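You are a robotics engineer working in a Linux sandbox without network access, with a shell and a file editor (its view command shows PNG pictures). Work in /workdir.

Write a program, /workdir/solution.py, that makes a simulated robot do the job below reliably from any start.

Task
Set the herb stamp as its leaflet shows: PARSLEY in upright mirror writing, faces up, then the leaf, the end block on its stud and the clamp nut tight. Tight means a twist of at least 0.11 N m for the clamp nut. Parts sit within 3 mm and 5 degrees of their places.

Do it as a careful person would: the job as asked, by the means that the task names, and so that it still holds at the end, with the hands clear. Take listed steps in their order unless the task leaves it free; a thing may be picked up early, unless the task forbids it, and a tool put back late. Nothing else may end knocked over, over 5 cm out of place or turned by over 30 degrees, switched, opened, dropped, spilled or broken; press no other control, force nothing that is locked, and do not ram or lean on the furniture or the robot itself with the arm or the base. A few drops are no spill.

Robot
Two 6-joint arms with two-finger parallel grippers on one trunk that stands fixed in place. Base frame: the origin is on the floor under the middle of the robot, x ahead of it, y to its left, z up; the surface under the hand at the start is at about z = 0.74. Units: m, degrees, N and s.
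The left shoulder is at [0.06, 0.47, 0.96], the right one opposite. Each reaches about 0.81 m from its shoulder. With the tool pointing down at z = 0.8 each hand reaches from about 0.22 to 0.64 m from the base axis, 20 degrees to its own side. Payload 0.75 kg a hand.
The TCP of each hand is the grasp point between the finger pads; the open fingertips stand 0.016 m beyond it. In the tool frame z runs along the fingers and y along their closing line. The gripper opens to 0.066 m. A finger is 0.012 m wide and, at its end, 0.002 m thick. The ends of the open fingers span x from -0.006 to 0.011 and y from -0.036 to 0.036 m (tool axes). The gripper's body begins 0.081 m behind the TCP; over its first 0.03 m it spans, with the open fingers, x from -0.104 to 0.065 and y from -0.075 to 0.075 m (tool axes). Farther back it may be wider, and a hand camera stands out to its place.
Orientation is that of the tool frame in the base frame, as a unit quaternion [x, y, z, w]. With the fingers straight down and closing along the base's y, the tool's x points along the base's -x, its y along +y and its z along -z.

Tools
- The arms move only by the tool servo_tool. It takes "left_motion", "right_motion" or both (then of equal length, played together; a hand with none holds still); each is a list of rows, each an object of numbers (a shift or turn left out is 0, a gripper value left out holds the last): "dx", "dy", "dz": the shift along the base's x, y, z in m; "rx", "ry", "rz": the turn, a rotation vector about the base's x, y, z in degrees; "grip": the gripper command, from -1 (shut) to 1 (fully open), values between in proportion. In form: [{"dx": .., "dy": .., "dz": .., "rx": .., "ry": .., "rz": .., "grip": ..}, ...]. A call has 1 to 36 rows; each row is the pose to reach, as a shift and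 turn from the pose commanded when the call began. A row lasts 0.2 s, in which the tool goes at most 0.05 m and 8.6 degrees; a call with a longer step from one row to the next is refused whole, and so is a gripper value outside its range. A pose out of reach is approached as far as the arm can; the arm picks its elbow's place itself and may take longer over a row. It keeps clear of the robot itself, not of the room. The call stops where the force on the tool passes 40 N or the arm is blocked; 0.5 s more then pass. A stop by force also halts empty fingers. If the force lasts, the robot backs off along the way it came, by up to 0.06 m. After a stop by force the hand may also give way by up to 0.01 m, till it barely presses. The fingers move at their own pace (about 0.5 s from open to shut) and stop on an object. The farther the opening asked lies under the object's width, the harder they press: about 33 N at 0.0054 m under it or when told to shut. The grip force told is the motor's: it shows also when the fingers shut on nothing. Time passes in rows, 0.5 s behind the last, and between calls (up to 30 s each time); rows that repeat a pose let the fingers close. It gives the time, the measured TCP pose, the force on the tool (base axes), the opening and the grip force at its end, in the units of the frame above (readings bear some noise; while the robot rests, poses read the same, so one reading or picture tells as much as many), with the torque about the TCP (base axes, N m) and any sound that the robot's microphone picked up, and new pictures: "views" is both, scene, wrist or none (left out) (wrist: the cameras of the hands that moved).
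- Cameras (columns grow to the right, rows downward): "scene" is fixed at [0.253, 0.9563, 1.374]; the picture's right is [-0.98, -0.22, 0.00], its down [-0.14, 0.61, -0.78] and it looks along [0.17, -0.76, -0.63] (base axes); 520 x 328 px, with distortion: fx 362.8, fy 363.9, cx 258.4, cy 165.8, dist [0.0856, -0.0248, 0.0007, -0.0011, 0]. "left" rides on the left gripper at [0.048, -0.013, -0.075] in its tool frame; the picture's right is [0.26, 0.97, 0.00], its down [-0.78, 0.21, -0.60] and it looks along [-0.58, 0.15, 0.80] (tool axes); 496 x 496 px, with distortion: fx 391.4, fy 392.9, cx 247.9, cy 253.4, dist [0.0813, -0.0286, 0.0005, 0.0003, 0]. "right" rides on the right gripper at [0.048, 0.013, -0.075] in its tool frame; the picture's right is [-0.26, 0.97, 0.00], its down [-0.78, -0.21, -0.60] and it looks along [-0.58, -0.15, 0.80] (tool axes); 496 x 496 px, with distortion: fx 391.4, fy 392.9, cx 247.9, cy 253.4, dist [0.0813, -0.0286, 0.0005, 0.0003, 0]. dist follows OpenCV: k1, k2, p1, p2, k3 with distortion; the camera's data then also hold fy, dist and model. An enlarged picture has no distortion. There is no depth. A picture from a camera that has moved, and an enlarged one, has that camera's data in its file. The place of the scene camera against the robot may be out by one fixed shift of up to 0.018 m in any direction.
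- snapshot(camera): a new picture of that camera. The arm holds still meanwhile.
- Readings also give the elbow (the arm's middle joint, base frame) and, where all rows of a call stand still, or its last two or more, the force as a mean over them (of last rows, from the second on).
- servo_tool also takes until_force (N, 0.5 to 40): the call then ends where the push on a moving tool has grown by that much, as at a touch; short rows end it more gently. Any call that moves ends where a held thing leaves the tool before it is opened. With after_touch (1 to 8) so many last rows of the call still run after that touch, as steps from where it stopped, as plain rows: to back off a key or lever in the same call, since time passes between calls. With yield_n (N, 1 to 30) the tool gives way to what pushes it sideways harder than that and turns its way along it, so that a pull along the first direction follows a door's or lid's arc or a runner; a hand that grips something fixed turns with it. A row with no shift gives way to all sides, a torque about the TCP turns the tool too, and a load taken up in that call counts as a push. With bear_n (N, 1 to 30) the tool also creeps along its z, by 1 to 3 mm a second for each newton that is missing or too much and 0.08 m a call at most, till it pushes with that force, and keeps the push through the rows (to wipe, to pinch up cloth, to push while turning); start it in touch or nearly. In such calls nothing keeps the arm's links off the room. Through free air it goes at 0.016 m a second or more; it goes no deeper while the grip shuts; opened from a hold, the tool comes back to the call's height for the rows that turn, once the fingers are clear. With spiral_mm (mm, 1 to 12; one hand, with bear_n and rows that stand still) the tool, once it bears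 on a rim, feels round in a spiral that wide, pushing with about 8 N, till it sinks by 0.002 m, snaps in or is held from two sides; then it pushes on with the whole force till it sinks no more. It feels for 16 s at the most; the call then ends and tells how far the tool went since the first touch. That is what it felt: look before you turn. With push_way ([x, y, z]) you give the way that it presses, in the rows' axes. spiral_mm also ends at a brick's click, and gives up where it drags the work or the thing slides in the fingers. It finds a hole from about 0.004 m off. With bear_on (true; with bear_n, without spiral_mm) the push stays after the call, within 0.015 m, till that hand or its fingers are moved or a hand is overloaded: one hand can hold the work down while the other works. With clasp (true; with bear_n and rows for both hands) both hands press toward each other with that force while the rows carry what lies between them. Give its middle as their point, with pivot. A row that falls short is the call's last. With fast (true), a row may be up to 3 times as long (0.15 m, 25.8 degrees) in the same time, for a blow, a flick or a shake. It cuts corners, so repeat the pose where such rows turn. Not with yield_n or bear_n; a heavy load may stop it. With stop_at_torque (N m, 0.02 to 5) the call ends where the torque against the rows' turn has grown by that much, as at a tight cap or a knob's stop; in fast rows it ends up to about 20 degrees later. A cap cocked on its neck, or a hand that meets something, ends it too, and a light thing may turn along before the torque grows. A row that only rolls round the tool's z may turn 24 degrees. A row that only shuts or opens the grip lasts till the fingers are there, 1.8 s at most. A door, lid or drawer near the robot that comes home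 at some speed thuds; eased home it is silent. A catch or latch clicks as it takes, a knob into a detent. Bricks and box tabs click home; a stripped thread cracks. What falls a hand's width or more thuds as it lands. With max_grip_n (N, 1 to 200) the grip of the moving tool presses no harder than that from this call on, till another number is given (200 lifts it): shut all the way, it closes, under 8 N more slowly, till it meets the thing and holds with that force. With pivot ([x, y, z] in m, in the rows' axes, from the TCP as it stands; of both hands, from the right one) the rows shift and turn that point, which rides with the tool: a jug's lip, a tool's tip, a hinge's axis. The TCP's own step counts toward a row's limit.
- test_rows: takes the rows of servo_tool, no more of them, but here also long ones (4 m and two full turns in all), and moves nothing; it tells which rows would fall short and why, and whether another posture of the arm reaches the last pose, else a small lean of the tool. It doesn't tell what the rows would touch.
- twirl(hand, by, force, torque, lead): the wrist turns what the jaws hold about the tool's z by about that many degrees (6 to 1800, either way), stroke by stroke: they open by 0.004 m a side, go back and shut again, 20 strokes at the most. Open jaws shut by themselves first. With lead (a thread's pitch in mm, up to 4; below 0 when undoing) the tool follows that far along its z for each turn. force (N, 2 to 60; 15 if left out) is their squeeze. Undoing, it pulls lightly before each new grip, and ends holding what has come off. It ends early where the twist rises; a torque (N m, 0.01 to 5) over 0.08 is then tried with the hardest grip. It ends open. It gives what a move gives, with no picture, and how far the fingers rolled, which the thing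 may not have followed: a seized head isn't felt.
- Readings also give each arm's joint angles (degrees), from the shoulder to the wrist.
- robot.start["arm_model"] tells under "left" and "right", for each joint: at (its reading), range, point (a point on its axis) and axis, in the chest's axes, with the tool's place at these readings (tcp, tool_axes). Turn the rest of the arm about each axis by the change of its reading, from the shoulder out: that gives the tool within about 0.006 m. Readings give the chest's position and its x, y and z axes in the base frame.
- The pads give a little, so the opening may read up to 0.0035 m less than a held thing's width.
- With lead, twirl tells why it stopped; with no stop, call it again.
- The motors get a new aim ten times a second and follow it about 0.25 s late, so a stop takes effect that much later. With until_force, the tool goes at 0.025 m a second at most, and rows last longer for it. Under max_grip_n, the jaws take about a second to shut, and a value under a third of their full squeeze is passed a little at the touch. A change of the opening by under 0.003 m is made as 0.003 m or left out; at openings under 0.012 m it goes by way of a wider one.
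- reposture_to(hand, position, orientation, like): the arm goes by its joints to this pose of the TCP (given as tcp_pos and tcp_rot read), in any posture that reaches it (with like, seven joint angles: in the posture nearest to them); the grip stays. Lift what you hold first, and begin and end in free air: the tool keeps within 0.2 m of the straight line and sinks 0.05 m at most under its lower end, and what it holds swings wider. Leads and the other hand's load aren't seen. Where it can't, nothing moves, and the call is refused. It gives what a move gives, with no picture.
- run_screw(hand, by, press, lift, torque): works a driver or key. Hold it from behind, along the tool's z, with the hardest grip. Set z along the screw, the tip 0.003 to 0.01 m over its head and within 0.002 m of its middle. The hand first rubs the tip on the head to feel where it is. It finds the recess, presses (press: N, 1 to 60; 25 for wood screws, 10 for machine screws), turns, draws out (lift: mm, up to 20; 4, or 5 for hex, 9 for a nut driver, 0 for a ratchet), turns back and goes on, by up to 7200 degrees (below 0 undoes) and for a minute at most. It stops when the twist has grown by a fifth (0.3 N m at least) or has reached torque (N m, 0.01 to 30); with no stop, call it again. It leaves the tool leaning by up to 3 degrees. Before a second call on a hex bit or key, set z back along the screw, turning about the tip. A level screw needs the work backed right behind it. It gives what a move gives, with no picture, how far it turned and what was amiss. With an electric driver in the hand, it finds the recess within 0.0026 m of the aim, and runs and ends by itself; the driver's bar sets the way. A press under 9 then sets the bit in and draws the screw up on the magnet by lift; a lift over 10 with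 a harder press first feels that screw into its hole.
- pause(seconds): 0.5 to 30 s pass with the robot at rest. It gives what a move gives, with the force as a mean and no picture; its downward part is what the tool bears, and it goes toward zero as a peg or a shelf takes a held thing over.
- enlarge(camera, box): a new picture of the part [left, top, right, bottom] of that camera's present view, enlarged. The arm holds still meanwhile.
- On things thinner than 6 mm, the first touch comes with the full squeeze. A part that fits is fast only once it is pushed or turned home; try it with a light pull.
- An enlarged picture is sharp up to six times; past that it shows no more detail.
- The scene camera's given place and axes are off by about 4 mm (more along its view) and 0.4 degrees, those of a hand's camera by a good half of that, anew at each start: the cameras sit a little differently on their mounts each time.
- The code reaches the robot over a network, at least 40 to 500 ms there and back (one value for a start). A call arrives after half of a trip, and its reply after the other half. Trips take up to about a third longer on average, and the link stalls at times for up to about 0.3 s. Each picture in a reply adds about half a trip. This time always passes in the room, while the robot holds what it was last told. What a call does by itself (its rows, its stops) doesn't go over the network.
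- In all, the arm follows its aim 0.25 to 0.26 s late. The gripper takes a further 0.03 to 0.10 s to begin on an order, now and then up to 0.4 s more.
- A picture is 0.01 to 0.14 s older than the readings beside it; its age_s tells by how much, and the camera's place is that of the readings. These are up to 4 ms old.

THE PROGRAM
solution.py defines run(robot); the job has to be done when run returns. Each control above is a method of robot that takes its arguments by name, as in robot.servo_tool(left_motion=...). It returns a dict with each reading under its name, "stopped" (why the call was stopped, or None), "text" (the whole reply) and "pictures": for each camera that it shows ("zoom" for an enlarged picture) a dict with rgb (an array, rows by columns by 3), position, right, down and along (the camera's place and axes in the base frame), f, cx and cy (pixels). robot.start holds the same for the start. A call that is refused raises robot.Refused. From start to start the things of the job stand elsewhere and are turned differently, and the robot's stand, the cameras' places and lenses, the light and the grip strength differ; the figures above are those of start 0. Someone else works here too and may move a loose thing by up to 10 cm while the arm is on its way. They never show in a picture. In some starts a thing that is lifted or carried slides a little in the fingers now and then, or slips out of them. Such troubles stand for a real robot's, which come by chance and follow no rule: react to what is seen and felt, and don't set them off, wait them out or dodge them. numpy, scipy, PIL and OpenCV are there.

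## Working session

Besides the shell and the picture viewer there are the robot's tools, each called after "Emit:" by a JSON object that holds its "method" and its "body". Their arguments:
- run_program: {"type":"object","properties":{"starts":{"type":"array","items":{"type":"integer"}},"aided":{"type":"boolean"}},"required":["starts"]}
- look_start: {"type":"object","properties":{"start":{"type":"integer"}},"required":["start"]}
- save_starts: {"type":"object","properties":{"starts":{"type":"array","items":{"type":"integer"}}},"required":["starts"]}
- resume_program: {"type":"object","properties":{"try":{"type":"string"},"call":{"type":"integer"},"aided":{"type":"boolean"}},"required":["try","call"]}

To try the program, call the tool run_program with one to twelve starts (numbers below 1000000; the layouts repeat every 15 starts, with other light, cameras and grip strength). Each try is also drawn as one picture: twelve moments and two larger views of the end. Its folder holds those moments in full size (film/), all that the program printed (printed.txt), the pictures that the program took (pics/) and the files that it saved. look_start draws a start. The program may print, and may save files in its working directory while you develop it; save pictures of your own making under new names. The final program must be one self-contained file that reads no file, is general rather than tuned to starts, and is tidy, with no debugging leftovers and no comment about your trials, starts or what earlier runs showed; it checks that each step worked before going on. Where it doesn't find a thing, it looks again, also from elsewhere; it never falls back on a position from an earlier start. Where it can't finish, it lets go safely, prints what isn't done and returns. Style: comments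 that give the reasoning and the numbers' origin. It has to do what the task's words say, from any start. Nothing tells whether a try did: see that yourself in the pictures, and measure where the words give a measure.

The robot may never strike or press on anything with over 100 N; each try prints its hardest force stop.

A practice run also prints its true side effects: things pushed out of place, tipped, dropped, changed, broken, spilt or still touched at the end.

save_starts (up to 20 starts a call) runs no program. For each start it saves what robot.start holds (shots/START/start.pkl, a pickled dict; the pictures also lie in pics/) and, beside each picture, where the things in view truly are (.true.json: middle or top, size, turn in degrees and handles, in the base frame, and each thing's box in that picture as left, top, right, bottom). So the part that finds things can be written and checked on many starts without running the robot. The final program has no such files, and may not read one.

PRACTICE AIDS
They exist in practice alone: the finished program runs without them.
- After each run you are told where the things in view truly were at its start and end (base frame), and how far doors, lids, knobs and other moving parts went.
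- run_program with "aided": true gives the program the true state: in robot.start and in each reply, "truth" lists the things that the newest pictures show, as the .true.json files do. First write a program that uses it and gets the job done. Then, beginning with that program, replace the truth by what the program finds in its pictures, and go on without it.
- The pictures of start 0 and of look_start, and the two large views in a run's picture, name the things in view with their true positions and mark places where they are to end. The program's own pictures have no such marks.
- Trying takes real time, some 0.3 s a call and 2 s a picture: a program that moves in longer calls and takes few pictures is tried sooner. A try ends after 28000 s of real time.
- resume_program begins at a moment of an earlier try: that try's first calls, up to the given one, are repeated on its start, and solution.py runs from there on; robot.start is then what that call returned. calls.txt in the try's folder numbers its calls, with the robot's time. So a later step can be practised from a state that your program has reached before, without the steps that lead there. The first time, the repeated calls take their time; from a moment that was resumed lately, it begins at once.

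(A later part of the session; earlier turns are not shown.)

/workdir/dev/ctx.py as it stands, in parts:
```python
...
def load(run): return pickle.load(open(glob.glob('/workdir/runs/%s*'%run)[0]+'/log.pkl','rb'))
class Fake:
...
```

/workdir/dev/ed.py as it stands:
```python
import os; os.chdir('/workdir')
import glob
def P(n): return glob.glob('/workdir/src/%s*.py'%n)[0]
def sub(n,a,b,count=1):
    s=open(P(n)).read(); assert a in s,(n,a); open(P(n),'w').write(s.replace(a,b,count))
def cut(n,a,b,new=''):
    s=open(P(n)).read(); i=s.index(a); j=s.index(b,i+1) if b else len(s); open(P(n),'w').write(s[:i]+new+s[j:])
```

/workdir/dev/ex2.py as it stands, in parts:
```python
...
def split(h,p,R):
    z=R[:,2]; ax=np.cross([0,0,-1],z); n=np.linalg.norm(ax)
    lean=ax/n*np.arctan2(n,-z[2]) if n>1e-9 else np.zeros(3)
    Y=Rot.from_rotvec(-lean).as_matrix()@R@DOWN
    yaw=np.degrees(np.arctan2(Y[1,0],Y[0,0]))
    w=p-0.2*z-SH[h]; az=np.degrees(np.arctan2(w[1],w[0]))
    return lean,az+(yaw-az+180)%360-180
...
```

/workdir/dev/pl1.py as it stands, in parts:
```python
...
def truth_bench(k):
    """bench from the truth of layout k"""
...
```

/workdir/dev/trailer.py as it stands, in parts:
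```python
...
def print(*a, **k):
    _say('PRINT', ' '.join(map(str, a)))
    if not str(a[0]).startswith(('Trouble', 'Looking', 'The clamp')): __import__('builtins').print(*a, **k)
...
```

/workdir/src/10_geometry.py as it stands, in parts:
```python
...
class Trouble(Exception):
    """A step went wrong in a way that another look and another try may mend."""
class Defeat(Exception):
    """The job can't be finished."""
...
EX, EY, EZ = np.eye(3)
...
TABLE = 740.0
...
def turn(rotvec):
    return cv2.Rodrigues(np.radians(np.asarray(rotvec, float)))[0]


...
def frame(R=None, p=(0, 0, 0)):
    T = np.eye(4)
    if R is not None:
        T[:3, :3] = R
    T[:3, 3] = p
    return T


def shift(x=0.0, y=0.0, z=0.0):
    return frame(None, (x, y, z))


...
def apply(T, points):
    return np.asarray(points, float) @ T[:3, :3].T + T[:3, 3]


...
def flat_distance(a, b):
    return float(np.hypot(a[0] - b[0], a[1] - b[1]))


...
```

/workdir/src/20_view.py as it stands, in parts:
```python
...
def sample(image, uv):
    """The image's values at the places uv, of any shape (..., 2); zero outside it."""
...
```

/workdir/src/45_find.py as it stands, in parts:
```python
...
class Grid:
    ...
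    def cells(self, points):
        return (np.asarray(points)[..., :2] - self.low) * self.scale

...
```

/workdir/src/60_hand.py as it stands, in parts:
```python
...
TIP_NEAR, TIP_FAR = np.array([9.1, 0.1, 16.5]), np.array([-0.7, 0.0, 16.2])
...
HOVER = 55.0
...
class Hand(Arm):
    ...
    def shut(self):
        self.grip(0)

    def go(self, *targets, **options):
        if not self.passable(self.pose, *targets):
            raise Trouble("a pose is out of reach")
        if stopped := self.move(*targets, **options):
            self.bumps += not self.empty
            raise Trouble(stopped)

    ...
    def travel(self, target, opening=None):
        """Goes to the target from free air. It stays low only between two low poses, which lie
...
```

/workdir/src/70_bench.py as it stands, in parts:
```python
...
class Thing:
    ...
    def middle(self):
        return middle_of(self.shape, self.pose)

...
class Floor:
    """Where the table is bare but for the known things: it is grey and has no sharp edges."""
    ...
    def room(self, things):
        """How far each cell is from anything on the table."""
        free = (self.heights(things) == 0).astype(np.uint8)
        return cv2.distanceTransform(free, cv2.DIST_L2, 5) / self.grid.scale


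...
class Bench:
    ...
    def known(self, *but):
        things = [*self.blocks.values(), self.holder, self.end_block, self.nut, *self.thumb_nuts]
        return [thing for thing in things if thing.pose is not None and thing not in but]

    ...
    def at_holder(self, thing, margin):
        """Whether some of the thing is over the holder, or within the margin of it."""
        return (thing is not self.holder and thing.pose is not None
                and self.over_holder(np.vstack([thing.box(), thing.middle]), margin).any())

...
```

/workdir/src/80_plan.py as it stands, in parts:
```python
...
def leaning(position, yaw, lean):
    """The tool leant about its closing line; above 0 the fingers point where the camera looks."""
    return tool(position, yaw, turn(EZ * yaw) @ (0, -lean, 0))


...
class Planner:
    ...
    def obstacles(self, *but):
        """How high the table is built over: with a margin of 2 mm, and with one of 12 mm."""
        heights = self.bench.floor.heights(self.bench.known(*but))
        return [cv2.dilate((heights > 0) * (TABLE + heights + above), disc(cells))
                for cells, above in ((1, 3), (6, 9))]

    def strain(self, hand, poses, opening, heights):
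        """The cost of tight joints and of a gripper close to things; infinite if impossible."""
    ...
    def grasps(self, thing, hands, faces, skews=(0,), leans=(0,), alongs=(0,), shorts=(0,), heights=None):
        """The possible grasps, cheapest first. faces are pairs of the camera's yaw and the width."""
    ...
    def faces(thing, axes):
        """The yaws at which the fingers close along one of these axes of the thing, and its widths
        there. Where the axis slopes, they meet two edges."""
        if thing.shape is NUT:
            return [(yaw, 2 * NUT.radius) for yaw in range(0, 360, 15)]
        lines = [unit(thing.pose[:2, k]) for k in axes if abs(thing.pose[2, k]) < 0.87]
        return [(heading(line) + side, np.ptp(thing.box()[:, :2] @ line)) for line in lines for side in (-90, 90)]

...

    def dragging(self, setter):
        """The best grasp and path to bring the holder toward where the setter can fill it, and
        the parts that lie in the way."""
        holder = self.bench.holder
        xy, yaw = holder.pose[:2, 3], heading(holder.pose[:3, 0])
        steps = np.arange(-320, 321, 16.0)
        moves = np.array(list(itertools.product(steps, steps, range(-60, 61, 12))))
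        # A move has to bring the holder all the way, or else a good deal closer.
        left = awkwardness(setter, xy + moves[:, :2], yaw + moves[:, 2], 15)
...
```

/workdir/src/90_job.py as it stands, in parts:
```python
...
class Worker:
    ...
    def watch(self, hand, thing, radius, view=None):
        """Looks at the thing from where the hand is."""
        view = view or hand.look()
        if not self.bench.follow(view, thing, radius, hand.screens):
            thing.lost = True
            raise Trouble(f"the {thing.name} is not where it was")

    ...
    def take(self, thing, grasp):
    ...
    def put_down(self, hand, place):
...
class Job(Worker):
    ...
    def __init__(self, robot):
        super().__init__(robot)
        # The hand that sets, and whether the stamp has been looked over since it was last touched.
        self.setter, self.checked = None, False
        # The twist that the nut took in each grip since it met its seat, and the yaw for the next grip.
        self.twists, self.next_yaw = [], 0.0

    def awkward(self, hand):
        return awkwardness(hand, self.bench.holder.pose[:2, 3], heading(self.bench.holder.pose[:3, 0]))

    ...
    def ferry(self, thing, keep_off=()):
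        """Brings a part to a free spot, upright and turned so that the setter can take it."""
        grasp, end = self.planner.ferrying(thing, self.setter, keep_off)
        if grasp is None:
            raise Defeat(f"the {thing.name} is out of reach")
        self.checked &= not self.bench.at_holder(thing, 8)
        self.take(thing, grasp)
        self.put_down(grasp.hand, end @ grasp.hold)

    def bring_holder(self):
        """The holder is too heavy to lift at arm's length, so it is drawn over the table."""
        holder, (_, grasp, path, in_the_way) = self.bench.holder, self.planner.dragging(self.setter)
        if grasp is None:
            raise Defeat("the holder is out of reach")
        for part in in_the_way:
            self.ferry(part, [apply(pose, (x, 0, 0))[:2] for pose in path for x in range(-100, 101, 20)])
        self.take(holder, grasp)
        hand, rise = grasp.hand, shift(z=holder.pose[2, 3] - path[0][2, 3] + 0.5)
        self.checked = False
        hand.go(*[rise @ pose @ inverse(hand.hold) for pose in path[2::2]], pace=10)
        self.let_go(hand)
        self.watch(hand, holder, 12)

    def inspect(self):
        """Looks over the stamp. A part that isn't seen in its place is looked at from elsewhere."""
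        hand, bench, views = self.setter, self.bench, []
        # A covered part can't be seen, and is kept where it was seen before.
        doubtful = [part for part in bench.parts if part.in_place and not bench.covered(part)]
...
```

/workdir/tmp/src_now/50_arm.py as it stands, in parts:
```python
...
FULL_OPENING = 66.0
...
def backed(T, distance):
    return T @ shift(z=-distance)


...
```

Emit:
{"method": "run_program", "body": {"starts": [274,275,276,277,278,279,280,281], "aided": true}}

```text
start 274: the program ran to its end; ended at 1216 s after 469 calls; force stops 0; side effects: none; picture: runs/056_start274/film.png
truly, at the start (base frame, m): stamp holder middle [0.421, -0.127, 0.758], turned 54.0 degrees; letter e block middle [0.48, 0.019, 0.755], turned -106.0 degrees; letter s block middle [0.54, -0.02, 0.755], turned 97.0 degrees; letter a block middle [0.403, 0.25, 0.755], turned 26.0 degrees; letter p block middle [0.382, 0.14, 0.755], turned 60.0 degrees; leaf block middle [0.585, -0.03, 0.755], turned -172.0 degrees; letter y block middle [0.443, 0.31, 0.755], turned -89.0 degrees; letter r block middle [0.741, 0.21, 0.755], turned 173.0 degrees; letter l block middle [0.595, -0.114, 0.755], turned 108.0 degrees; end block middle [0.551, -0.184, 0.748], turned 88.0 degrees; clamp nut middle [0.461, -0.301, 0.746], turned -90.0 degrees; letter f block middle [0.487, 0.213, 0.763], turned -90.0 degrees; letter t block middle [0.539, 0.129, 0.763], turned -90.0 degrees; letter board middle [0.539, 0.15, 0.746], turned -90.0 degrees; thumb nut middle [0.444, -0.42, 0.747], turned -90.0 degrees; letter b block middle [0.591, 0.171, 0.763], turned -90.0 degrees
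truly, at the end (base frame, m): stamp holder middle [0.39, -0.16, 0.758], turned 66.0 degrees; letter e block middle [0.39, -0.16, 0.763], turned 66.0 degrees; letter s block middle [0.404, -0.129, 0.763], turned 66.0 degrees; letter a block middle [0.418, -0.098, 0.763], turned 66.0 degrees; letter p block middle [0.425, -0.082, 0.763], turned 66.0 degrees; leaf block middle [0.376, -0.191, 0.763], turned 66.0 degrees; letter y block middle [0.383, -0.176, 0.763], turned 66.0 degrees; letter r block middle [0.411, -0.114, 0.763], turned 66.0 degrees; letter l block middle [0.397, -0.145, 0.763], turned 66.0 degrees; end block middle [0.361, -0.224, 0.756], turned 66.0 degrees; clamp nut middle [0.356, -0.235, 0.77], turned -93.0 degrees; bridge bar middle [0.439, -0.555, 0.746], turned -87.0 degrees; ribbon die middle [0.449, -0.71, 0.747], turned -90.0 degrees; thumb nut middle [0.444, -0.42, 0.747], turned -90.0 degrees; clover die middle [0.459, -0.79, 0.747], turned -90.0 degrees; piston middle [0.541, -0.755, 0.753], turned -90.0 degrees
The stamp is set, and the clamp nut took a twist of 0.18 N m.
calls 470 sim 1215 real 645 cpu 99

start 275: the program ran to its end; ended at 1408 s after 554 calls; force stops 0; side effects: none; picture: runs/056_start275/film.png
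truly, at the start (base frame, m): stamp holder middle [0.545, -0.002, 0.758], turned -95.0 degrees; letter e block middle [0.343, 0.355, 0.755], turned -5.0 degrees; letter s block middle [0.333, 0.13, 0.755], turned -160.0 degrees; letter a block middle [0.681, 0.263, 0.755], turned -127.0 degrees; letter p block middle [0.518, 0.226, 0.755], turned -151.0 degrees; leaf block middle [0.447, 0.036, 0.755], turned 129.0 degrees; letter y block middle [0.347, 0.178, 0.755], turned 163.0 degrees; letter r block middle [0.417, 0.351, 0.755], turned 3.0 degrees; letter l block middle [0.581, 0.153, 0.748], turned 35.0 degrees; end block middle [0.395, 0.293, 0.748], turned -36.0 degrees; clamp nut middle [0.487, -0.136, 0.746], turned -166.0 degrees; thumb nut middle [0.444, -0.22, 0.747], turned -90.0 degrees; thumb nut middle [0.514, -0.21, 0.747], turned -90.0 degrees; letter t block middle [0.539, 0.329, 0.763], turned -90.0 degrees; letter v block middle [0.591, 0.287, 0.763], turned -90.0 degrees; letter board middle [0.539, 0.35, 0.746], turned -90.0 degrees
truly, at the end (base frame, m): stamp holder middle [0.449, 0.119, 0.758], turned -116.0 degrees; letter e block middle [0.449, 0.119, 0.763], turned -116.0 degrees; letter s block middle [0.435, 0.089, 0.763], turned -116.0 degrees; letter a block middle [0.419, 0.058, 0.763], turned -116.0 degrees; letter p block middle [0.412, 0.043, 0.763], turned -116.0 degrees; leaf block middle [0.465, 0.15, 0.763], turned -117.0 degrees; letter y block middle [0.457, 0.135, 0.763], turned -117.0 degrees; letter r block middle [0.427, 0.073, 0.763], turned -116.0 degrees; letter l block middle [0.442, 0.104, 0.763], turned -116.0 degrees; end block middle [0.48, 0.182, 0.756], turned -117.0 degrees; clamp nut middle [0.486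, 0.193, 0.77], turned 67.0 degrees; clover die middle [0.459, -0.59, 0.747], turned -90.0 degrees; ribbon die middle [0.449, -0.51, 0.747], turned -90.0 degrees; square die middle [0.464, -0.67, 0.747], turned -90.0 degrees; piston middle [0.541, -0.555, 0.753], turned -90.0 degrees; bridge bar middle [0.439, -0.355, 0.746], turned -87.0 degrees
The stamp is set, and the clamp nut took a twist of 0.16 N m.
calls 555 sim 1408 real 831 cpu 195

start 276: the program ran to its end; ended at 1189 s after 473 calls; force stops 0; side effects: none; picture: runs/056_start276/film.png
truly, at the start (base frame, m): stamp holder middle [0.358, -0.041, 0.758], turned 176.0 degrees; letter e block middle [0.651, 0.271, 0.755], turned -145.0 degrees; letter s block middle [0.495, 0.067, 0.755], turned 135.0 degrees; letter a block middle [0.348, 0.146, 0.755], turned 154.0 degrees; letter p block middle [0.442, 0.151, 0.755], turned 99.0 degrees; leaf block middle [0.486, 0.461, 0.755], turned 50.0 degrees; letter y block middle [0.299, 0.232, 0.755], turned 22.0 degrees; letter r block middle [0.402, 0.059, 0.755], turned -55.0 degrees; letter l block middle [0.343, 0.079, 0.755], turned -132.0 degrees; end block middle [0.536, -0.023, 0.748], turned 13.0 degrees; clamp nut middle [0.559, 0.047, 0.746], turned -42.0 degrees; thumb nut middle [0.444, -0.27, 0.747], turned -90.0 degrees; thumb nut middle [0.514, -0.26, 0.747], turned -90.0 degrees; press screw middle [0.619, -0.26, 0.776], turned -90.0 degrees; letter t block middle [0.539, 0.279, 0.763], turned -90.0 degrees; letter f block middle [0.487, 0.363, 0.763], turned -90.0 degrees
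truly, at the end (base frame, m): stamp holder middle [0.354, 0.02, 0.758], turned -147.0 degrees; letter e block middle [0.355, 0.02, 0.763], turned -147.0 degrees; letter s block middle [0.327, 0.002, 0.763], turned -147.0 degrees; letter a block middle [0.298, -0.017, 0.763], turned -147.0 degrees; letter p block middle [0.284, -0.026, 0.763], turned -147.0 degrees; leaf block middle [0.384, 0.039, 0.763], turned -147.0 degrees; letter y block middle [0.369, 0.03, 0.763], turned -147.0 degrees; letter r block middle [0.312, -0.007, 0.763], turned -147.0 degrees; letter l block middle [0.341, 0.011, 0.763], turned -147.0 degrees; end block middle [0.413, 0.059, 0.756], turned -147.0 degrees; clamp nut middle [0.424, 0.066, 0.77], turned 162.0 degrees; ribbon die middle [0.449, -0.56, 0.747], turned -90.0 degrees; clover die middle [0.459, -0.64, 0.747], turned -90.0 degrees; square die middle [0.464, -0.72, 0.747], turned -90.0 degrees; bridge bar middle [0.439, -0.405, 0.746], turned -87.0 degrees; piston middle [0.541, -0.605, 0.753], turned -90.0 degrees
The stamp is set, and the clamp nut took a twist of 0.23 N m.
calls 474 sim 1188 real 643 cpu 99

start 277: the program ran to its end; ended at 1156 s after 465 calls; force stops 0; side effects: none; picture: runs/056_start277/film.png
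truly, at the start (base frame, m): stamp holder middle [0.564, -0.29, 0.758], turned 82.0 degrees; letter e block middle [0.331, -0.143, 0.755], turned 56.0 degrees; letter s block middle [0.471, 0.164, 0.751], turned 70.0 degrees; letter a block middle [0.523, -0.143, 0.755], turned -93.0 degrees; letter p block middle [0.579, -0.133, 0.755], turned 1.0 degrees; leaf block middle [0.651, 0.208, 0.755], turned 134.0 degrees; letter y block middle [0.38, -0.125, 0.755], turned -43.0 degrees; letter r block middle [0.473, -0.216, 0.755], turned -145.0 degrees; letter l block middle [0.449, -0.077, 0.755], turned -6.0 degrees; end block middle [0.429, -0.374, 0.748], turned 29.0 degrees; clamp nut middle [0.436, -0.308, 0.746], turned 119.0 degrees; letter f block middle [0.487, 0.113, 0.763], turned -90.0 degrees; letter t block middle [0.539, 0.029, 0.763], turned -90.0 degrees; letter board middle [0.539, 0.05, 0.746], turned -90.0 degrees; letter b block middle [0.591, 0.071, 0.763], turned -90.0 degrees; letter v block middle [0.591, -0.013, 0.763], turned -90.0 degrees
truly, at the end (base frame, m): stamp holder middle [0.536, -0.289, 0.758], turned 93.0 degrees; letter e block middle [0.536, -0.29, 0.763], turned 93.0 degrees; letter s block middle [0.534, -0.256, 0.763], turned 93.0 degrees; letter a block middle [0.532, -0.222, 0.763], turned 93.0 degrees; letter p block middle [0.531, -0.205, 0.763], turned 93.0 degrees; leaf block middle [0.537, -0.324, 0.763], turned 93.0 degrees; letter y block middle [0.537, -0.307, 0.763], turned 93.0 degrees; letter r block middle [0.533, -0.239, 0.763], turned 93.0 degrees; letter l block middle [0.535, -0.273, 0.763], turned 93.0 degrees; end block middle [0.539, -0.359, 0.756], turned 93.0 degrees; clamp nut middle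 [0.54, -0.372, 0.77], turned -171.0 degrees; bridge bar middle [0.439, -0.655, 0.746], turned -87.0 degrees; thumb nut middle [0.444, -0.52, 0.747], turned -90.0 degrees; thumb nut middle [0.514, -0.51, 0.747], turned -90.0 degrees; ribbon die middle [0.449, -0.81, 0.747], turned -90.0 degrees; press screw middle [0.619, -0.51, 0.776], turned -90.0 degrees
The stamp is set, and the clamp nut took a twist of 0.30 N m.
calls 466 sim 1156 real 687 cpu 138

start 278: the program ran to its end; ended at 1046 s after 404 calls; force stops 0; side effects: none; picture: runs/056_start278/film.png
truly, at the start (base frame, m): stamp holder middle [0.327, -0.01, 0.758], turned 83.0 degrees; letter e block middle [0.47, 0.503, 0.755], turned 5.0 degrees; letter s block middle [0.47, 0.116, 0.755], turned -27.0 degrees; letter a block middle [0.531, 0.476, 0.755], turned -34.0 degrees; letter p block middle [0.56, 0.181, 0.755], turned -139.0 degrees; leaf block middle [0.712, 0.416, 0.755], turned 39.0 degrees; letter y block middle [0.506, 0.198, 0.755], turned 45.0 degrees; letter r block middle [0.309, 0.264, 0.755], turned -154.0 degrees; letter l block middle [0.38, 0.167, 0.755], turned 44.0 degrees; end block middle [0.495, -0.077, 0.748], turned -115.0 degrees; clamp nut middle [0.437, 0.023, 0.746], turned -15.0 degrees; letter t block middle [0.539, 0.329, 0.763], turned -90.0 degrees; letter f block middle [0.487, 0.413, 0.763], turned -90.0 degrees; letter board middle [0.539, 0.35, 0.746], turned -90.0 degrees; letter v block middle [0.591, 0.287, 0.763], turned -90.0 degrees; letter b block middle [0.591, 0.371, 0.763], turned -90.0 degrees
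truly, at the end (base frame, m): stamp holder middle [0.392, 0.073, 0.758], turned 45.0 degrees; letter e block middle [0.391, 0.072, 0.763], turned 44.0 degrees; letter s block middle [0.416, 0.096, 0.763], turned 44.0 degrees; letter a block middle [0.44, 0.12, 0.763], turned 44.0 degrees; letter p block middle [0.452, 0.132, 0.763], turned 44.0 degrees; leaf block middle [0.367, 0.048, 0.763], turned 45.0 degrees; letter y block middle [0.379, 0.06, 0.763], turned 45.0 degrees; letter r block middle [0.428, 0.108, 0.763], turned 44.0 degrees; letter l block middle [0.403, 0.084, 0.763], turned 44.0 degrees; end block middle [0.341, 0.023, 0.756], turned 44.0 degrees; clamp nut middle [0.333, 0.015, 0.77], turned 4.0 degrees; clover die middle [0.459, -0.59, 0.747], turned -90.0 degrees; square die middle [0.464, -0.67, 0.747], turned -90.0 degrees; piston middle [0.541, -0.555, 0.753], turned -90.0 degrees; letter f block middle [0.487, 0.413, 0.763], turned -90.0 degrees; clay slug middle [0.629, -0.615, 0.767], turned -90.0 degrees
The stamp is set, and the clamp nut took a twist of 0.25 N m.
calls 405 sim 1045 real 587 cpu 89

start 279: the program ran to its end; ended at 225 s after 73 calls; force stops 0; side effects: none; picture: runs/056_start279/film.png
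truly, at the start (base frame, m): stamp holder middle [0.379, -0.039, 0.758], turned 149.0 degrees; letter e block middle [0.616, 0.005, 0.755], turned -88.0 degrees; letter s block middle [0.541, 0.328, 0.755], turned 13.0 degrees; letter a block middle [0.656, 0.106, 0.755], turned 19.0 degrees; letter p block middle [0.687, 0.226, 0.755], turned -81.0 degrees; leaf block middle [0.532, -0.178, 0.755], turned 130.0 degrees; letter y block middle [0.682, 0.293, 0.755], turned -134.0 degrees; letter r block middle [0.349, 0.059, 0.755], turned -47.0 degrees; letter l block middle [0.297, 0.11, 0.755], turned -109.0 degrees; end block middle [0.538, -0.073, 0.748], turned -168.0 degrees; clamp nut middle [0.499, -0.29, 0.746], turned 117.0 degrees; letter f block middle [0.487, 0.213, 0.763], turned -90.0 degrees; letter t block middle [0.539, 0.129, 0.763], turned -90.0 degrees; letter v block middle [0.591, 0.087, 0.763], turned -90.0 degrees; letter board middle [0.539, 0.15, 0.746], turned -90.0 degrees; herb marker middle [0.659, -0.115, 0.743], turned -86.0 degrees
truly, at the end (base frame, m): stamp holder middle [0.379, -0.039, 0.758], turned 149.0 degrees; letter e block middle [0.616, 0.005, 0.755], turned -88.0 degrees; letter s block middle [0.541, 0.328, 0.755], turned 13.0 degrees; letter a block middle [0.656, 0.106, 0.755], turned 19.0 degrees; letter p block middle [0.773, 0.187, 0.755], turned -81.0 degrees; leaf block middle [0.532, -0.178, 0.755], turned 130.0 degrees; letter y block middle [0.682, 0.293, 0.755], turned -134.0 degrees; letter r block middle [0.349, 0.059, 0.755], turned -47.0 degrees; letter l block middle [0.297, 0.11, 0.755], turned -109.0 degrees; end block middle [0.538, -0.073, 0.748], turned -168.0 degrees; bridge bar middle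 [0.439, -0.555, 0.746], turned -87.0 degrees; ribbon die middle [0.449, -0.71, 0.747], turned -90.0 degrees; thumb nut middle [0.444, -0.42, 0.747], turned -90.0 degrees; clover die middle [0.459, -0.79, 0.747], turned -90.0 degrees; thumb nut middle [0.514, -0.41, 0.747], turned -90.0 degrees; piston middle [0.541, -0.755, 0.753], turned -90.0 degrees
Not done, as the P is out of reach. Still to be set: P, A, R, S, L, E, Y, leaf, end block, clamp nut
calls 74 sim 225 real 236 cpu 53

start 280: the program ran to its end; ended at 1526 s after 573 calls; force stops 0; side effects: none; picture: runs/056_start280/film.png
truly, at the start (base frame, m): stamp holder middle [0.488, -0.074, 0.758], turned -111.0 degrees; letter e block middle [0.583, 0.059, 0.755], turned -146.0 degrees; letter s block middle [0.684, 0.329, 0.755], turned 134.0 degrees; letter a block middle [0.455, 0.059, 0.755], turned -130.0 degrees; letter p block middle [0.51, 0.098, 0.755], turned 87.0 degrees; leaf block middle [0.62, 0.437, 0.755], turned 81.0 degrees; letter y block middle [0.344, 0.015, 0.755], turned -140.0 degrees; letter r block middle [0.657, 0.24, 0.755], turned -44.0 degrees; letter l block middle [0.656, 0.188, 0.751], turned -85.0 degrees; end block middle [0.348, 0.27, 0.748], turned -163.0 degrees; clamp nut middle [0.396, 0.079, 0.746], turned -176.0 degrees; letter f block middle [0.487, 0.313, 0.763], turned -90.0 degrees; letter t block middle [0.539, 0.229, 0.763], turned -90.0 degrees; letter board middle [0.539, 0.25, 0.746], turned -90.0 degrees; letter b block middle [0.591, 0.271, 0.763], turned -90.0 degrees; letter v block middle [0.591, 0.187, 0.763], turned -90.0 degrees
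truly, at the end (base frame, m): stamp holder middle [0.502, -0.198, 0.758], turned -61.0 degrees; letter e block middle [0.502, -0.198, 0.763], turned -61.0 degrees; letter s block middle [0.518, -0.228, 0.763], turned -61.0 degrees; letter a block middle [0.535, -0.257, 0.763], turned -61.0 degrees; letter p block middle [0.543, -0.272, 0.763], turned -61.0 degrees; leaf block middle [0.486, -0.168, 0.763], turned -62.0 degrees; letter y block middle [0.494, -0.183, 0.763], turned -61.0 degrees; letter r block middle [0.527, -0.242, 0.763], turned -61.0 degrees; letter l block middle [0.51, -0.213, 0.763], turned -61.0 degrees; end block middle [0.469, -0.137, 0.756], turned -62.0 degrees; clamp nut middle [0.463, -0.126, 0.77], turned 91.0 degrees; ribbon die middle [0.449, -0.61, 0.747], turned -90.0 degrees; clover die middle [0.459, -0.69, 0.747], turned -90.0 degrees; bridge bar middle [0.439, -0.455, 0.746], turned -87.0 degrees; square die middle [0.464, -0.77, 0.747], turned -90.0 degrees; piston middle [0.541, -0.655, 0.753], turned -90.0 degrees
The stamp is set, and the clamp nut took a twist of 0.27 N m.
calls 574 sim 1526 real 828 cpu 174

start 281: the program ran to its end; ended at 1273 s after 496 calls; force stops 0; side effects: none; picture: runs/056_start281/film.png
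truly, at the start (base frame, m): stamp holder middle [0.517, 0.083, 0.758], turned 9.0 degrees; letter e block middle [0.465, 0.446, 0.755], turned 178.0 degrees; letter s block middle [0.367, 0.085, 0.755], turned -170.0 degrees; letter a block middle [0.768, 0.329, 0.755], turned -155.0 degrees; letter p block middle [0.37, 0.192, 0.755], turned -2.0 degrees; leaf block middle [0.405, 0.243, 0.755], turned 146.0 degrees; letter y block middle [0.638, 0.162, 0.755], turned 153.0 degrees; letter r block middle [0.685, 0.176, 0.755], turned 121.0 degrees; letter l block middle [0.452, 0.328, 0.755], turned 66.0 degrees; end block middle [0.432, -0.015, 0.748], turned 52.0 degrees; clamp nut middle [0.608, -0.041, 0.746], turned -44.0 degrees; letter f block middle [0.537, 0.363, 0.763], turned -90.0 degrees; letter t block middle [0.589, 0.279, 0.763], turned -90.0 degrees; letter board middle [0.589, 0.3, 0.746], turned -90.0 degrees; letter b block middle [0.641, 0.321, 0.763], turned -90.0 degrees; letter v block middle [0.641, 0.237, 0.763], turned -90.0 degrees
truly, at the end (base frame, m): stamp holder middle [0.457, 0.112, 0.758], turned 42.0 degrees; letter e block middle [0.456, 0.111, 0.763], turned 42.0 degrees; letter s block middle [0.482, 0.134, 0.763], turned 42.0 degrees; letter a block middle [0.507, 0.157, 0.763], turned 42.0 degrees; letter p block middle [0.519, 0.168, 0.763], turned 42.0 degrees; leaf block middle [0.431, 0.088, 0.763], turned 42.0 degrees; letter y block middle [0.444, 0.1, 0.763], turned 42.0 degrees; letter r block middle [0.494, 0.146, 0.763], turned 42.0 degrees; letter l block middle [0.469, 0.123, 0.763], turned 42.0 degrees; end block middle [0.404, 0.065, 0.756], turned 42.0 degrees; clamp nut middle [0.395, 0.056, 0.77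], turned -20.0 degrees; ribbon die middle [0.499, -0.56, 0.747], turned -90.0 degrees; clover die middle [0.509, -0.64, 0.747], turned -90.0 degrees; square die middle [0.514, -0.72, 0.747], turned -90.0 degrees; piston middle [0.591, -0.605, 0.753], turned -90.0 degrees; letter f block middle [0.537, 0.363, 0.763], turned -90.0 degrees
The stamp is set, and the clamp nut took a twist of 0.24 N m.
calls 497 sim 1273 real 682 cpu 108
```

```bash
cd /workdir; grep -v "move\|renewed" runs/056_start279/trace.txt | tail -22 | cut -c1-150; python - <<'EOF'
import pickle,glob,numpy as np
L=pickle.load(open('runs/056_start279/log.pkl','rb')); m=L[0][2]['arm_model']['left']; print(m['range'])
import re
for f in sorted(glob.glob('runs/0[3-5]*/trace.txt')):
    run=f.split('/')[1]
    if run[:3] in('054','055','052','040','039'): continue
    first={}; done=False
    for l in open(f):
        k=re.match(r'\s*\d+\s+(P|A|R|S|L|E|Y|leaf|end block|clamp nut|holder) .*true \[([^\]]*)\]',l)
        if k: first.setdefault(k[1],np.array(k[2].split(),float))
        k=re.match(r'\s*\d+\s+take (P|A|R|S|L|E|Y|leaf|end block|clamp nut|holder) ',l)
        k=re.match(r'\s*\d+\s+(?:seen|found) (P|A|R|S|L|E|Y|leaf|end block|clamp nut|holder) .*true \[([^\]]*)\]',l)
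        if k and k[1] in first:
            p=np.array(k[2].split(),float); q=first.pop(k[1]); d=np.linalg.norm((p-q)[:2])
            R=lambda p:min(np.hypot(p[0]-60,p[1]-s) for s in(470,-470))
            if d>15: print(run[:3],run[9:],k[1],'%.0f: %.0f>%.0f x%.0f'%(d,R(q),R(p),p[0]),end=' | ')
EOF
```

```text
  42 inspect
  45   track holder sup 0.96 seen 0.92 d [-2.4 -0.7 -1.3|-0.0 0.9 0.1] -> [381.7 -41.4 741.7|-0.0 0.9 148.9]
  45   seen holder [381.6 -41.3 749.7] y148.9 true [379 -39 758] y149 t0
  45 ferry P
  45  take P grasp(left w17 lean45 skew-9 along0 cost106)
  51    track P sup 0.00 seen 1.00 d [0.0 -8.6 -2.6|0.0 -0.0 0.1] -> [684.9 220.5 729.4|0.0 -0.0 -79.3]
  51 PRINT Trouble: the P is not where it was
  51 recover
  51  seek P
  51   PRINT Looking for the P
  51   look_round P [693.4 222.1 746.9] 200 0.68
  51    look_over [693.4 222.1 746.9] 130 955.00
  57    look_over [693.4 222.1 746.9] 200 980.00
  63  found P [779.3 183.3 736.7|-0.0 0.0 -80.6] true [773 187 755] y-81 t0
  63 inspect
  69   track holder sup 0.95 seen 0.93 d [-0.2 -0.3 -0.2|-1.0 0.5 0.0] -> [381.9 -41.2 741.5|-1.0 0.5 148.9]
  69   seen holder [381.7 -41.3 749.5] y148.9 true [379 -39 758] y149 t0
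  69 ferry P
  69 PRINT Not done, as the P is out of reach. Still to be set: P, A, R, S, L, E, Y, leaf, end block, clamp nut
  69 withdraw
  69  recover
  73 PRINT calls 74 sim 225 real 236 cpu 53
[[-175.0, 175.0], [-104.0, 70.0], [0.0, 0.0], [2.0, 178.0], [-175.0, 175.0], [-105.0, 126.0], [-175.0, 175.0]]
030 145 clamp nut 64: 516>487 x333 | 033 154 A 69: 407>351 x373 | 036 163 P 80: 693>698 x693 | 041 201 holder 74: 522>520 x307 | 041 202 P 85: 619>615 x525 | 041 203 leaf 74: 654>718 x771 | 042 211 A 64: 407>410 x300 | 042 214 E 34: 616>601 x447 | 048 222 P 80: 426>351 x271 | 050 234 S 98: 502>597 x639 | 051 232 S 82: 512>437 x426 | 051 260 leaf 64: 581>581 x492 | 051 262 holder 57: 535>498 x542 | 056 275 P 67: 519>585 x572 | 056 279 P 94: 673>767 x773 | 056 281 P 84: 416>332 x310 | 
```

```bash
cd /workdir; ls shots/0 shots/0/pics | head -20; sed -n 1,40p dev/pl4.py | cut -c1-220
```

```text
shots/0:
pics
start.pkl

shots/0/pics:
000_left.json
000_left.png
000_left.true.json
000_right.json
000_right.png
000_right.true.json
000_scene.json
000_scene.png
000_scene.true.json
"""runs Job.step with stubbed handling on true layouts"""
from pl1 import *
import builtins
start=pickle.load(open('/workdir/shots/0/start.pkl','rb'))
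class Dry(Job):
    def take(s,thing,g): s.out.append('%s/%s%d'%(thing.name[:4],g.hand.side[0],g.lean)); g.hand.held,g.hand.hold,g.hand.grasp=thing,g.hold,g
    def put_down(s,hand,place):
        t=hand.held; hand.held=None; R=place[:3,:3]; ax=np.argmax(np.abs(R[2])); R=turn(swing(R[:,ax]*np.sign(R[2,ax]),EZ))@R
        t.pose=standing_at(t.shape,frame(R),middle_of(t.shape,place)[:2]); s.out[-1]+='>' if t.upright else '>lying'
    def bring_holder(s):
        holder,(c,g,path,way)=s.bench.holder,s.planner.dragging(s.setter)
        if g is None: raise Defeat('holder')
        for p in way: s.ferry(p,[apply(pose,(x,0,0))[:2] for pose in path for x in range(-100,101,20)])
        a=s.awkward(s.setter); d=inverse(holder.pose)@path[-1]; holder.pose=path[-1]; s.out.append('DRAG(%s l%d a%d %.0fmm %.0fdeg awk %.0f>%.0f)'%(g.hand.side[0],g.lean,g.along,np.linalg.norm(d[:2,3]),heading(d[:3,0]),a
    def inspect(s): s.checked=True
    def set_part(s,p,g): p.in_place=True; p.pose=s.bench.holder.pose@p.seat; s.out.append('+%s:%d'%(p.name[:4],g.cost))
    def seek(s,t): s.out.append('(%s?)'%t.name); t.lost=False; t.pose=shift(450,300,TABLE)
for k in map(int,sys.argv[1:]):
    j=Dry(Fake(start)); j.bench=truth_bench(k); j.planner=Planner(j.bench,j.hands); j.out=[]; t0=time.time()
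    try:
        for n in range(45):
            if not j.step(): break
        else: j.out.append('LOOP')
    except Defeat as e: j.out.append('DEFEAT %s'%e)
    builtins.print(k,j.setter.side,' '.join(j.out)[:420],'t%.0f'%(time.time()-t0),flush=True)
```

View /workdir/runs/056_start279/film.png

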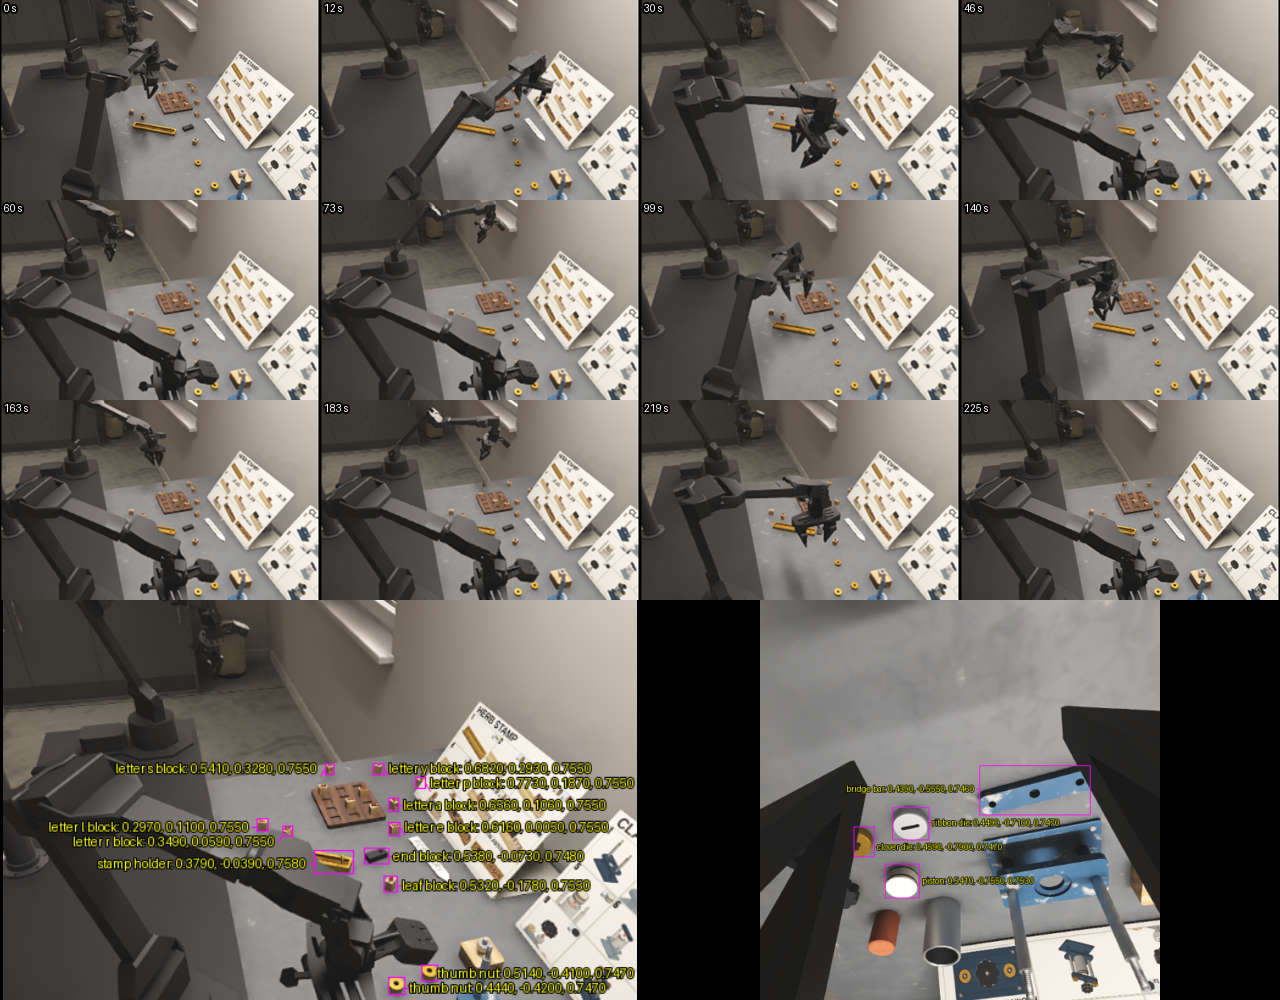

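```bash
cd /workdir/dev; sed -n 1,30p pl1.py | cut -c1-260; cat > t_far.py <<'EOF'
from pl1 import *
import builtins
start=pickle.load(open('/workdir/shots/0/start.pkl','rb'))
rng=np.random.default_rng(0); rs=[];r0=[]
R=lambda p:min(np.hypot(p[0]-60,p[1]-s) for s in(470,-470))
for k in range(15):
    b=truth_bench(k); room=b.floor.room(b.known())
    for p in b.parts:
        r0.append(R(p.middle))
        for _ in range(200):
            a=rng.uniform(0,6.283); q=p.middle[:2]+rng.uniform(50,100)*np.array([np.cos(a),np.sin(a)])
            if q[0]<800 and sample(room,Floor.grid.cells(q[None]))[0]>20: rs.append(R(q))
rs=np.array(rs); builtins.print(np.sort(r0)[-12:].round(),[(t,round((rs>t).mean(),3)) for t in(740,750,760,770,780,790,800)])
j=Job(Fake(start)); j.bench=truth_bench(9); j.planner=Planner(j.bench,j.hands); P=j.bench.parts[0]; h=j.hands[0]
for r in(745,750,755,760,765):
    out=[]
    for yaw in range(0,180,30):
        P.pose=frame(turn(EZ*yaw),(*(h.shoulder[:2]+r*np.array([np.cos(-.2),np.sin(-.2)])),TABLE))
        g=j.planner.grasps(P,j.hands,j.planner.faces(P,(0,1,2)),range(-30,31,5),range(42,58,3),shorts=(0,3,6)); out.append('%.0f'%g[0].cost if g else '-')
    builtins.print(r,out)
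EOF
OMP_NUM_THREADS=1 timeout 500 python t_far.py
```

```text
from sv5 import *
import json
def truth_bench(k):
    """bench from the truth of layout k"""
    T={}
    for f in glob.glob(f'/workdir/shots/{k}/pics/*.true.json')+glob.glob(f'/workdir/shots/{k}/*.true.json'):
        j=json.load(open(f)); 
        for t in (j if isinstance(j,list) else j.get('things',j.get('truth'))): T[t['name']]=t
    B=Bench(); F=Floor.__new__(Floor); F.bare=np.ones(F.grid.xy.shape[:2],np.uint8); B.floor=F; all_={t.name:t for t in [*B.blocks.values(),B.holder,B.end_block,B.nut]}
    for name,t in T.items():
        s=shape_of(name); c=np.array(t['centre'])*1000
        if s is not None and s.name in all_:
            th=all_[s.name]; th.pose=true_pose(t); th.lost=False
            if t['tilt']>45: th.pose=frame(turn(EZ*t['yaw']),(c[0],c[1],0))@resting(s,EX if c[2]<750 else EY)
        else:
            h=np.array(t['size'])*500+5; m=np.zeros(F.bare.shape,np.float32); paint(m,F.grid.cells(corners(-h,h)@turn(EZ*t['yaw']).T+c),1); F.bare[m>0]=0
    return B
def picture(B,extra=()):
    G=Floor.grid; im=np.dstack([np.clip(255-B.floor.heights(B.known())*5,0,255).astype(np.uint8)]*3).copy()
    for y in(470,-470): cv2.circle(im,tuple(G.cells((60,y)).astype(int).tolist()),int(FAR*G.scale),(255,200,0),1)
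    for a,b,c in extra: cv2.line(im,tuple(G.cells(a).astype(int).tolist()),tuple(G.cells(b).astype(int).tolist()),c,2)
    return np.rot90(im)[:,::-1][:,40:600].copy()
if __name__=='__main__':
  ims=[]; start=pickle.load(open('/workdir/shots/0/start.pkl','rb')); H=[Hand(Fake(start),s) for s in('left','right')]
  for k in map(int,sys.argv[1:]):
    B=truth_bench(k); P=Planner(B,H); t0=time.time(); o=[]; ex=[]
    for h in H:
        aw=awkwardness(h,B.holder.pose[:2,3],heading(B.holder.pose[:3,0])); r=P.dragging(h) if aw>0 else (0,None,None,[])
        n=sum(beyond_reach(h,p.middle[:2])>25 for p in B.parts if p.pose is not None); o.append((0.4*r[0]+100*n,h,r,n))
    _,h,r,n=min(o,key=lambda x:x[0]); txt='%d %s costs %s ferries %d'%(k,h.side,[round(x[0]) if x[0]<1e9 else None for x in o],n)
[693. 696. 698. 698. 699. 704. 713. 722. 725. 725. 729. 731.] [(740, np.float64(0.034)), (750, np.float64(0.023)), (760, np.float64(0.015)), (770, np.float64(0.008)), (780, np.float64(0.004)), (790, np.float64(0.002)), (800, np.float64(0.0))]
745 ['430', '1975', '400', '430', '1975', '400']
750 ['2552', '-', '2612', '2552', '-', '2612']
755 ['-', '-', '-', '-', '-', '-']
760 ['-', '-', '-', '-', '-', '-']
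765 ['-', '-', '-', '-', '-', '-']
```

```bash
cd /workdir/dev && cat > _e.py <<'EOF'
from ed import *
sub('80','''    def dragging(self, setter):''','''    def drawing(self, thing, hand):
        """The tool's poses in which the shut fingertips come down on a thing that is too far off
        to be grasped, and draw it closer. They touch its top as far out as the arm reaches."""
        bearing, box, heights = hand.bearing(thing.middle), thing.box(), self.obstacles(thing)
        inward, ways = -turn(EZ * bearing)[:, 0], []
        for short, lean in itertools.product(np.arange(((box - thing.middle) @ inward).max() - 2), range(50, 67, 2)):
            T = leaning((0, 0, 0), bearing, lean)
            T[:3, 3] = (*thing.middle[:2], box[:, 2].max()) + short * inward - apply(T, TIP_NEAR)
            # Aimed 5 mm too low, the soft arm presses with some 4 N.
            way = [T, shift(*6 * inward - 5 * EZ) @ T, shift(*40 * inward - 5 * EZ) @ T]
            ways.append((self.strain(hand, way + [backed(T, HOVER)], 0, heights) + 60 * short, way))
        cost, way = min(ways, key=lambda pair: pair[0])
        if cost == np.inf:
            raise Defeat(f"the {thing.name} is out of reach")
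        return way

    def dragging(self, setter):''')
sub('90','''        if grasp is None:
            raise Defeat(f"the {thing.name} is out of reach")
        self.checked &= not self.bench.at_holder(thing, 8)
        self.take(thing, grasp)
        self.put_down(grasp.hand, end @ grasp.hold)
''','''        self.checked &= not self.bench.at_holder(thing, 8)
        if grasp is None:
            self.draw_closer(thing)
            raise Trouble(f"the {thing.name} could not be grasped where it was")
        self.take(thing, grasp)
        self.put_down(grasp.hand, end @ grasp.hold)

    def draw_closer(self, thing):
        """A block topples as it is drawn, which brings its middle 23 mm nearer."""
        hand = min(self.hands, key=lambda hand: flat_distance(hand.shoulder, thing.middle))
        self.draws += 1
        if self.draws > 4:
            raise Defeat(f"the {thing.name} can't be got at")
        self.travel(hand, backed(self.planner.drawing(thing, hand)[0], HOVER), FULL_OPENING)
        self.watch(hand, thing, 12)
        hand.go(shift(z=10) @ self.planner.drawing(thing, hand)[0], pace=12)
        self.watch(hand, thing, 5)
        hand.shut()
        thing.lost = True
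        hand.go(*self.planner.drawing(thing, hand), pace=3)
        hand.go(shift(z=30) @ hand.pose, pace=10)
''')
sub('90','''        self.twists, self.next_yaw = [], 0.0
''','''        self.twists, self.next_yaw = [], 0.0
        # How often a part has had to be drawn closer.
        self.draws = 0
''')
EOF
python _e.py; cd ..; cat build.py; sed -n 60,75p runs/056_start279/calls.txt | cut -c1-120
```

```text
"""python build.py [dev [RUN CALL]] : writes solution.py from src/"""
import glob,sys
s=''.join(open(f).read() for f in sorted(glob.glob('/workdir/src/[0-9]*.py')))
if sys.argv[1:]:
    t=open('/workdir/dev/trailer.py').read()
    if sys.argv[2:]: t=t.replace('RESUME = None','RESUME = (%r, %d)'%(glob.glob('/workdir/runs/%s*'%sys.argv[2])[0],int(sys.argv[3])))
    s+=t.replace('DROP = 0','DROP = %s'%(sys.argv[1][4:] if sys.argv[1].startswith('drop') else 0))
compile(s,'solution.py','exec'); open('/workdir/solution.py','w').write(s); print(s.count('\n'),'lines')
60 190.8 s servo_tool
61 191.7 s servo_tool
62 195.0 s servo_tool
63 195.8 s servo_tool
64 201.2 s servo_tool
65 202.4 s servo_tool
66 207.2 s servo_tool
67 211.8 s servo_tool
68 213.1 s servo_tool
69 213.9 s servo_tool
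70 218.9 s servo_tool
71 223.5 s servo_tool
72 224.8 s servo_tool
73 224.9 s snapshot
```

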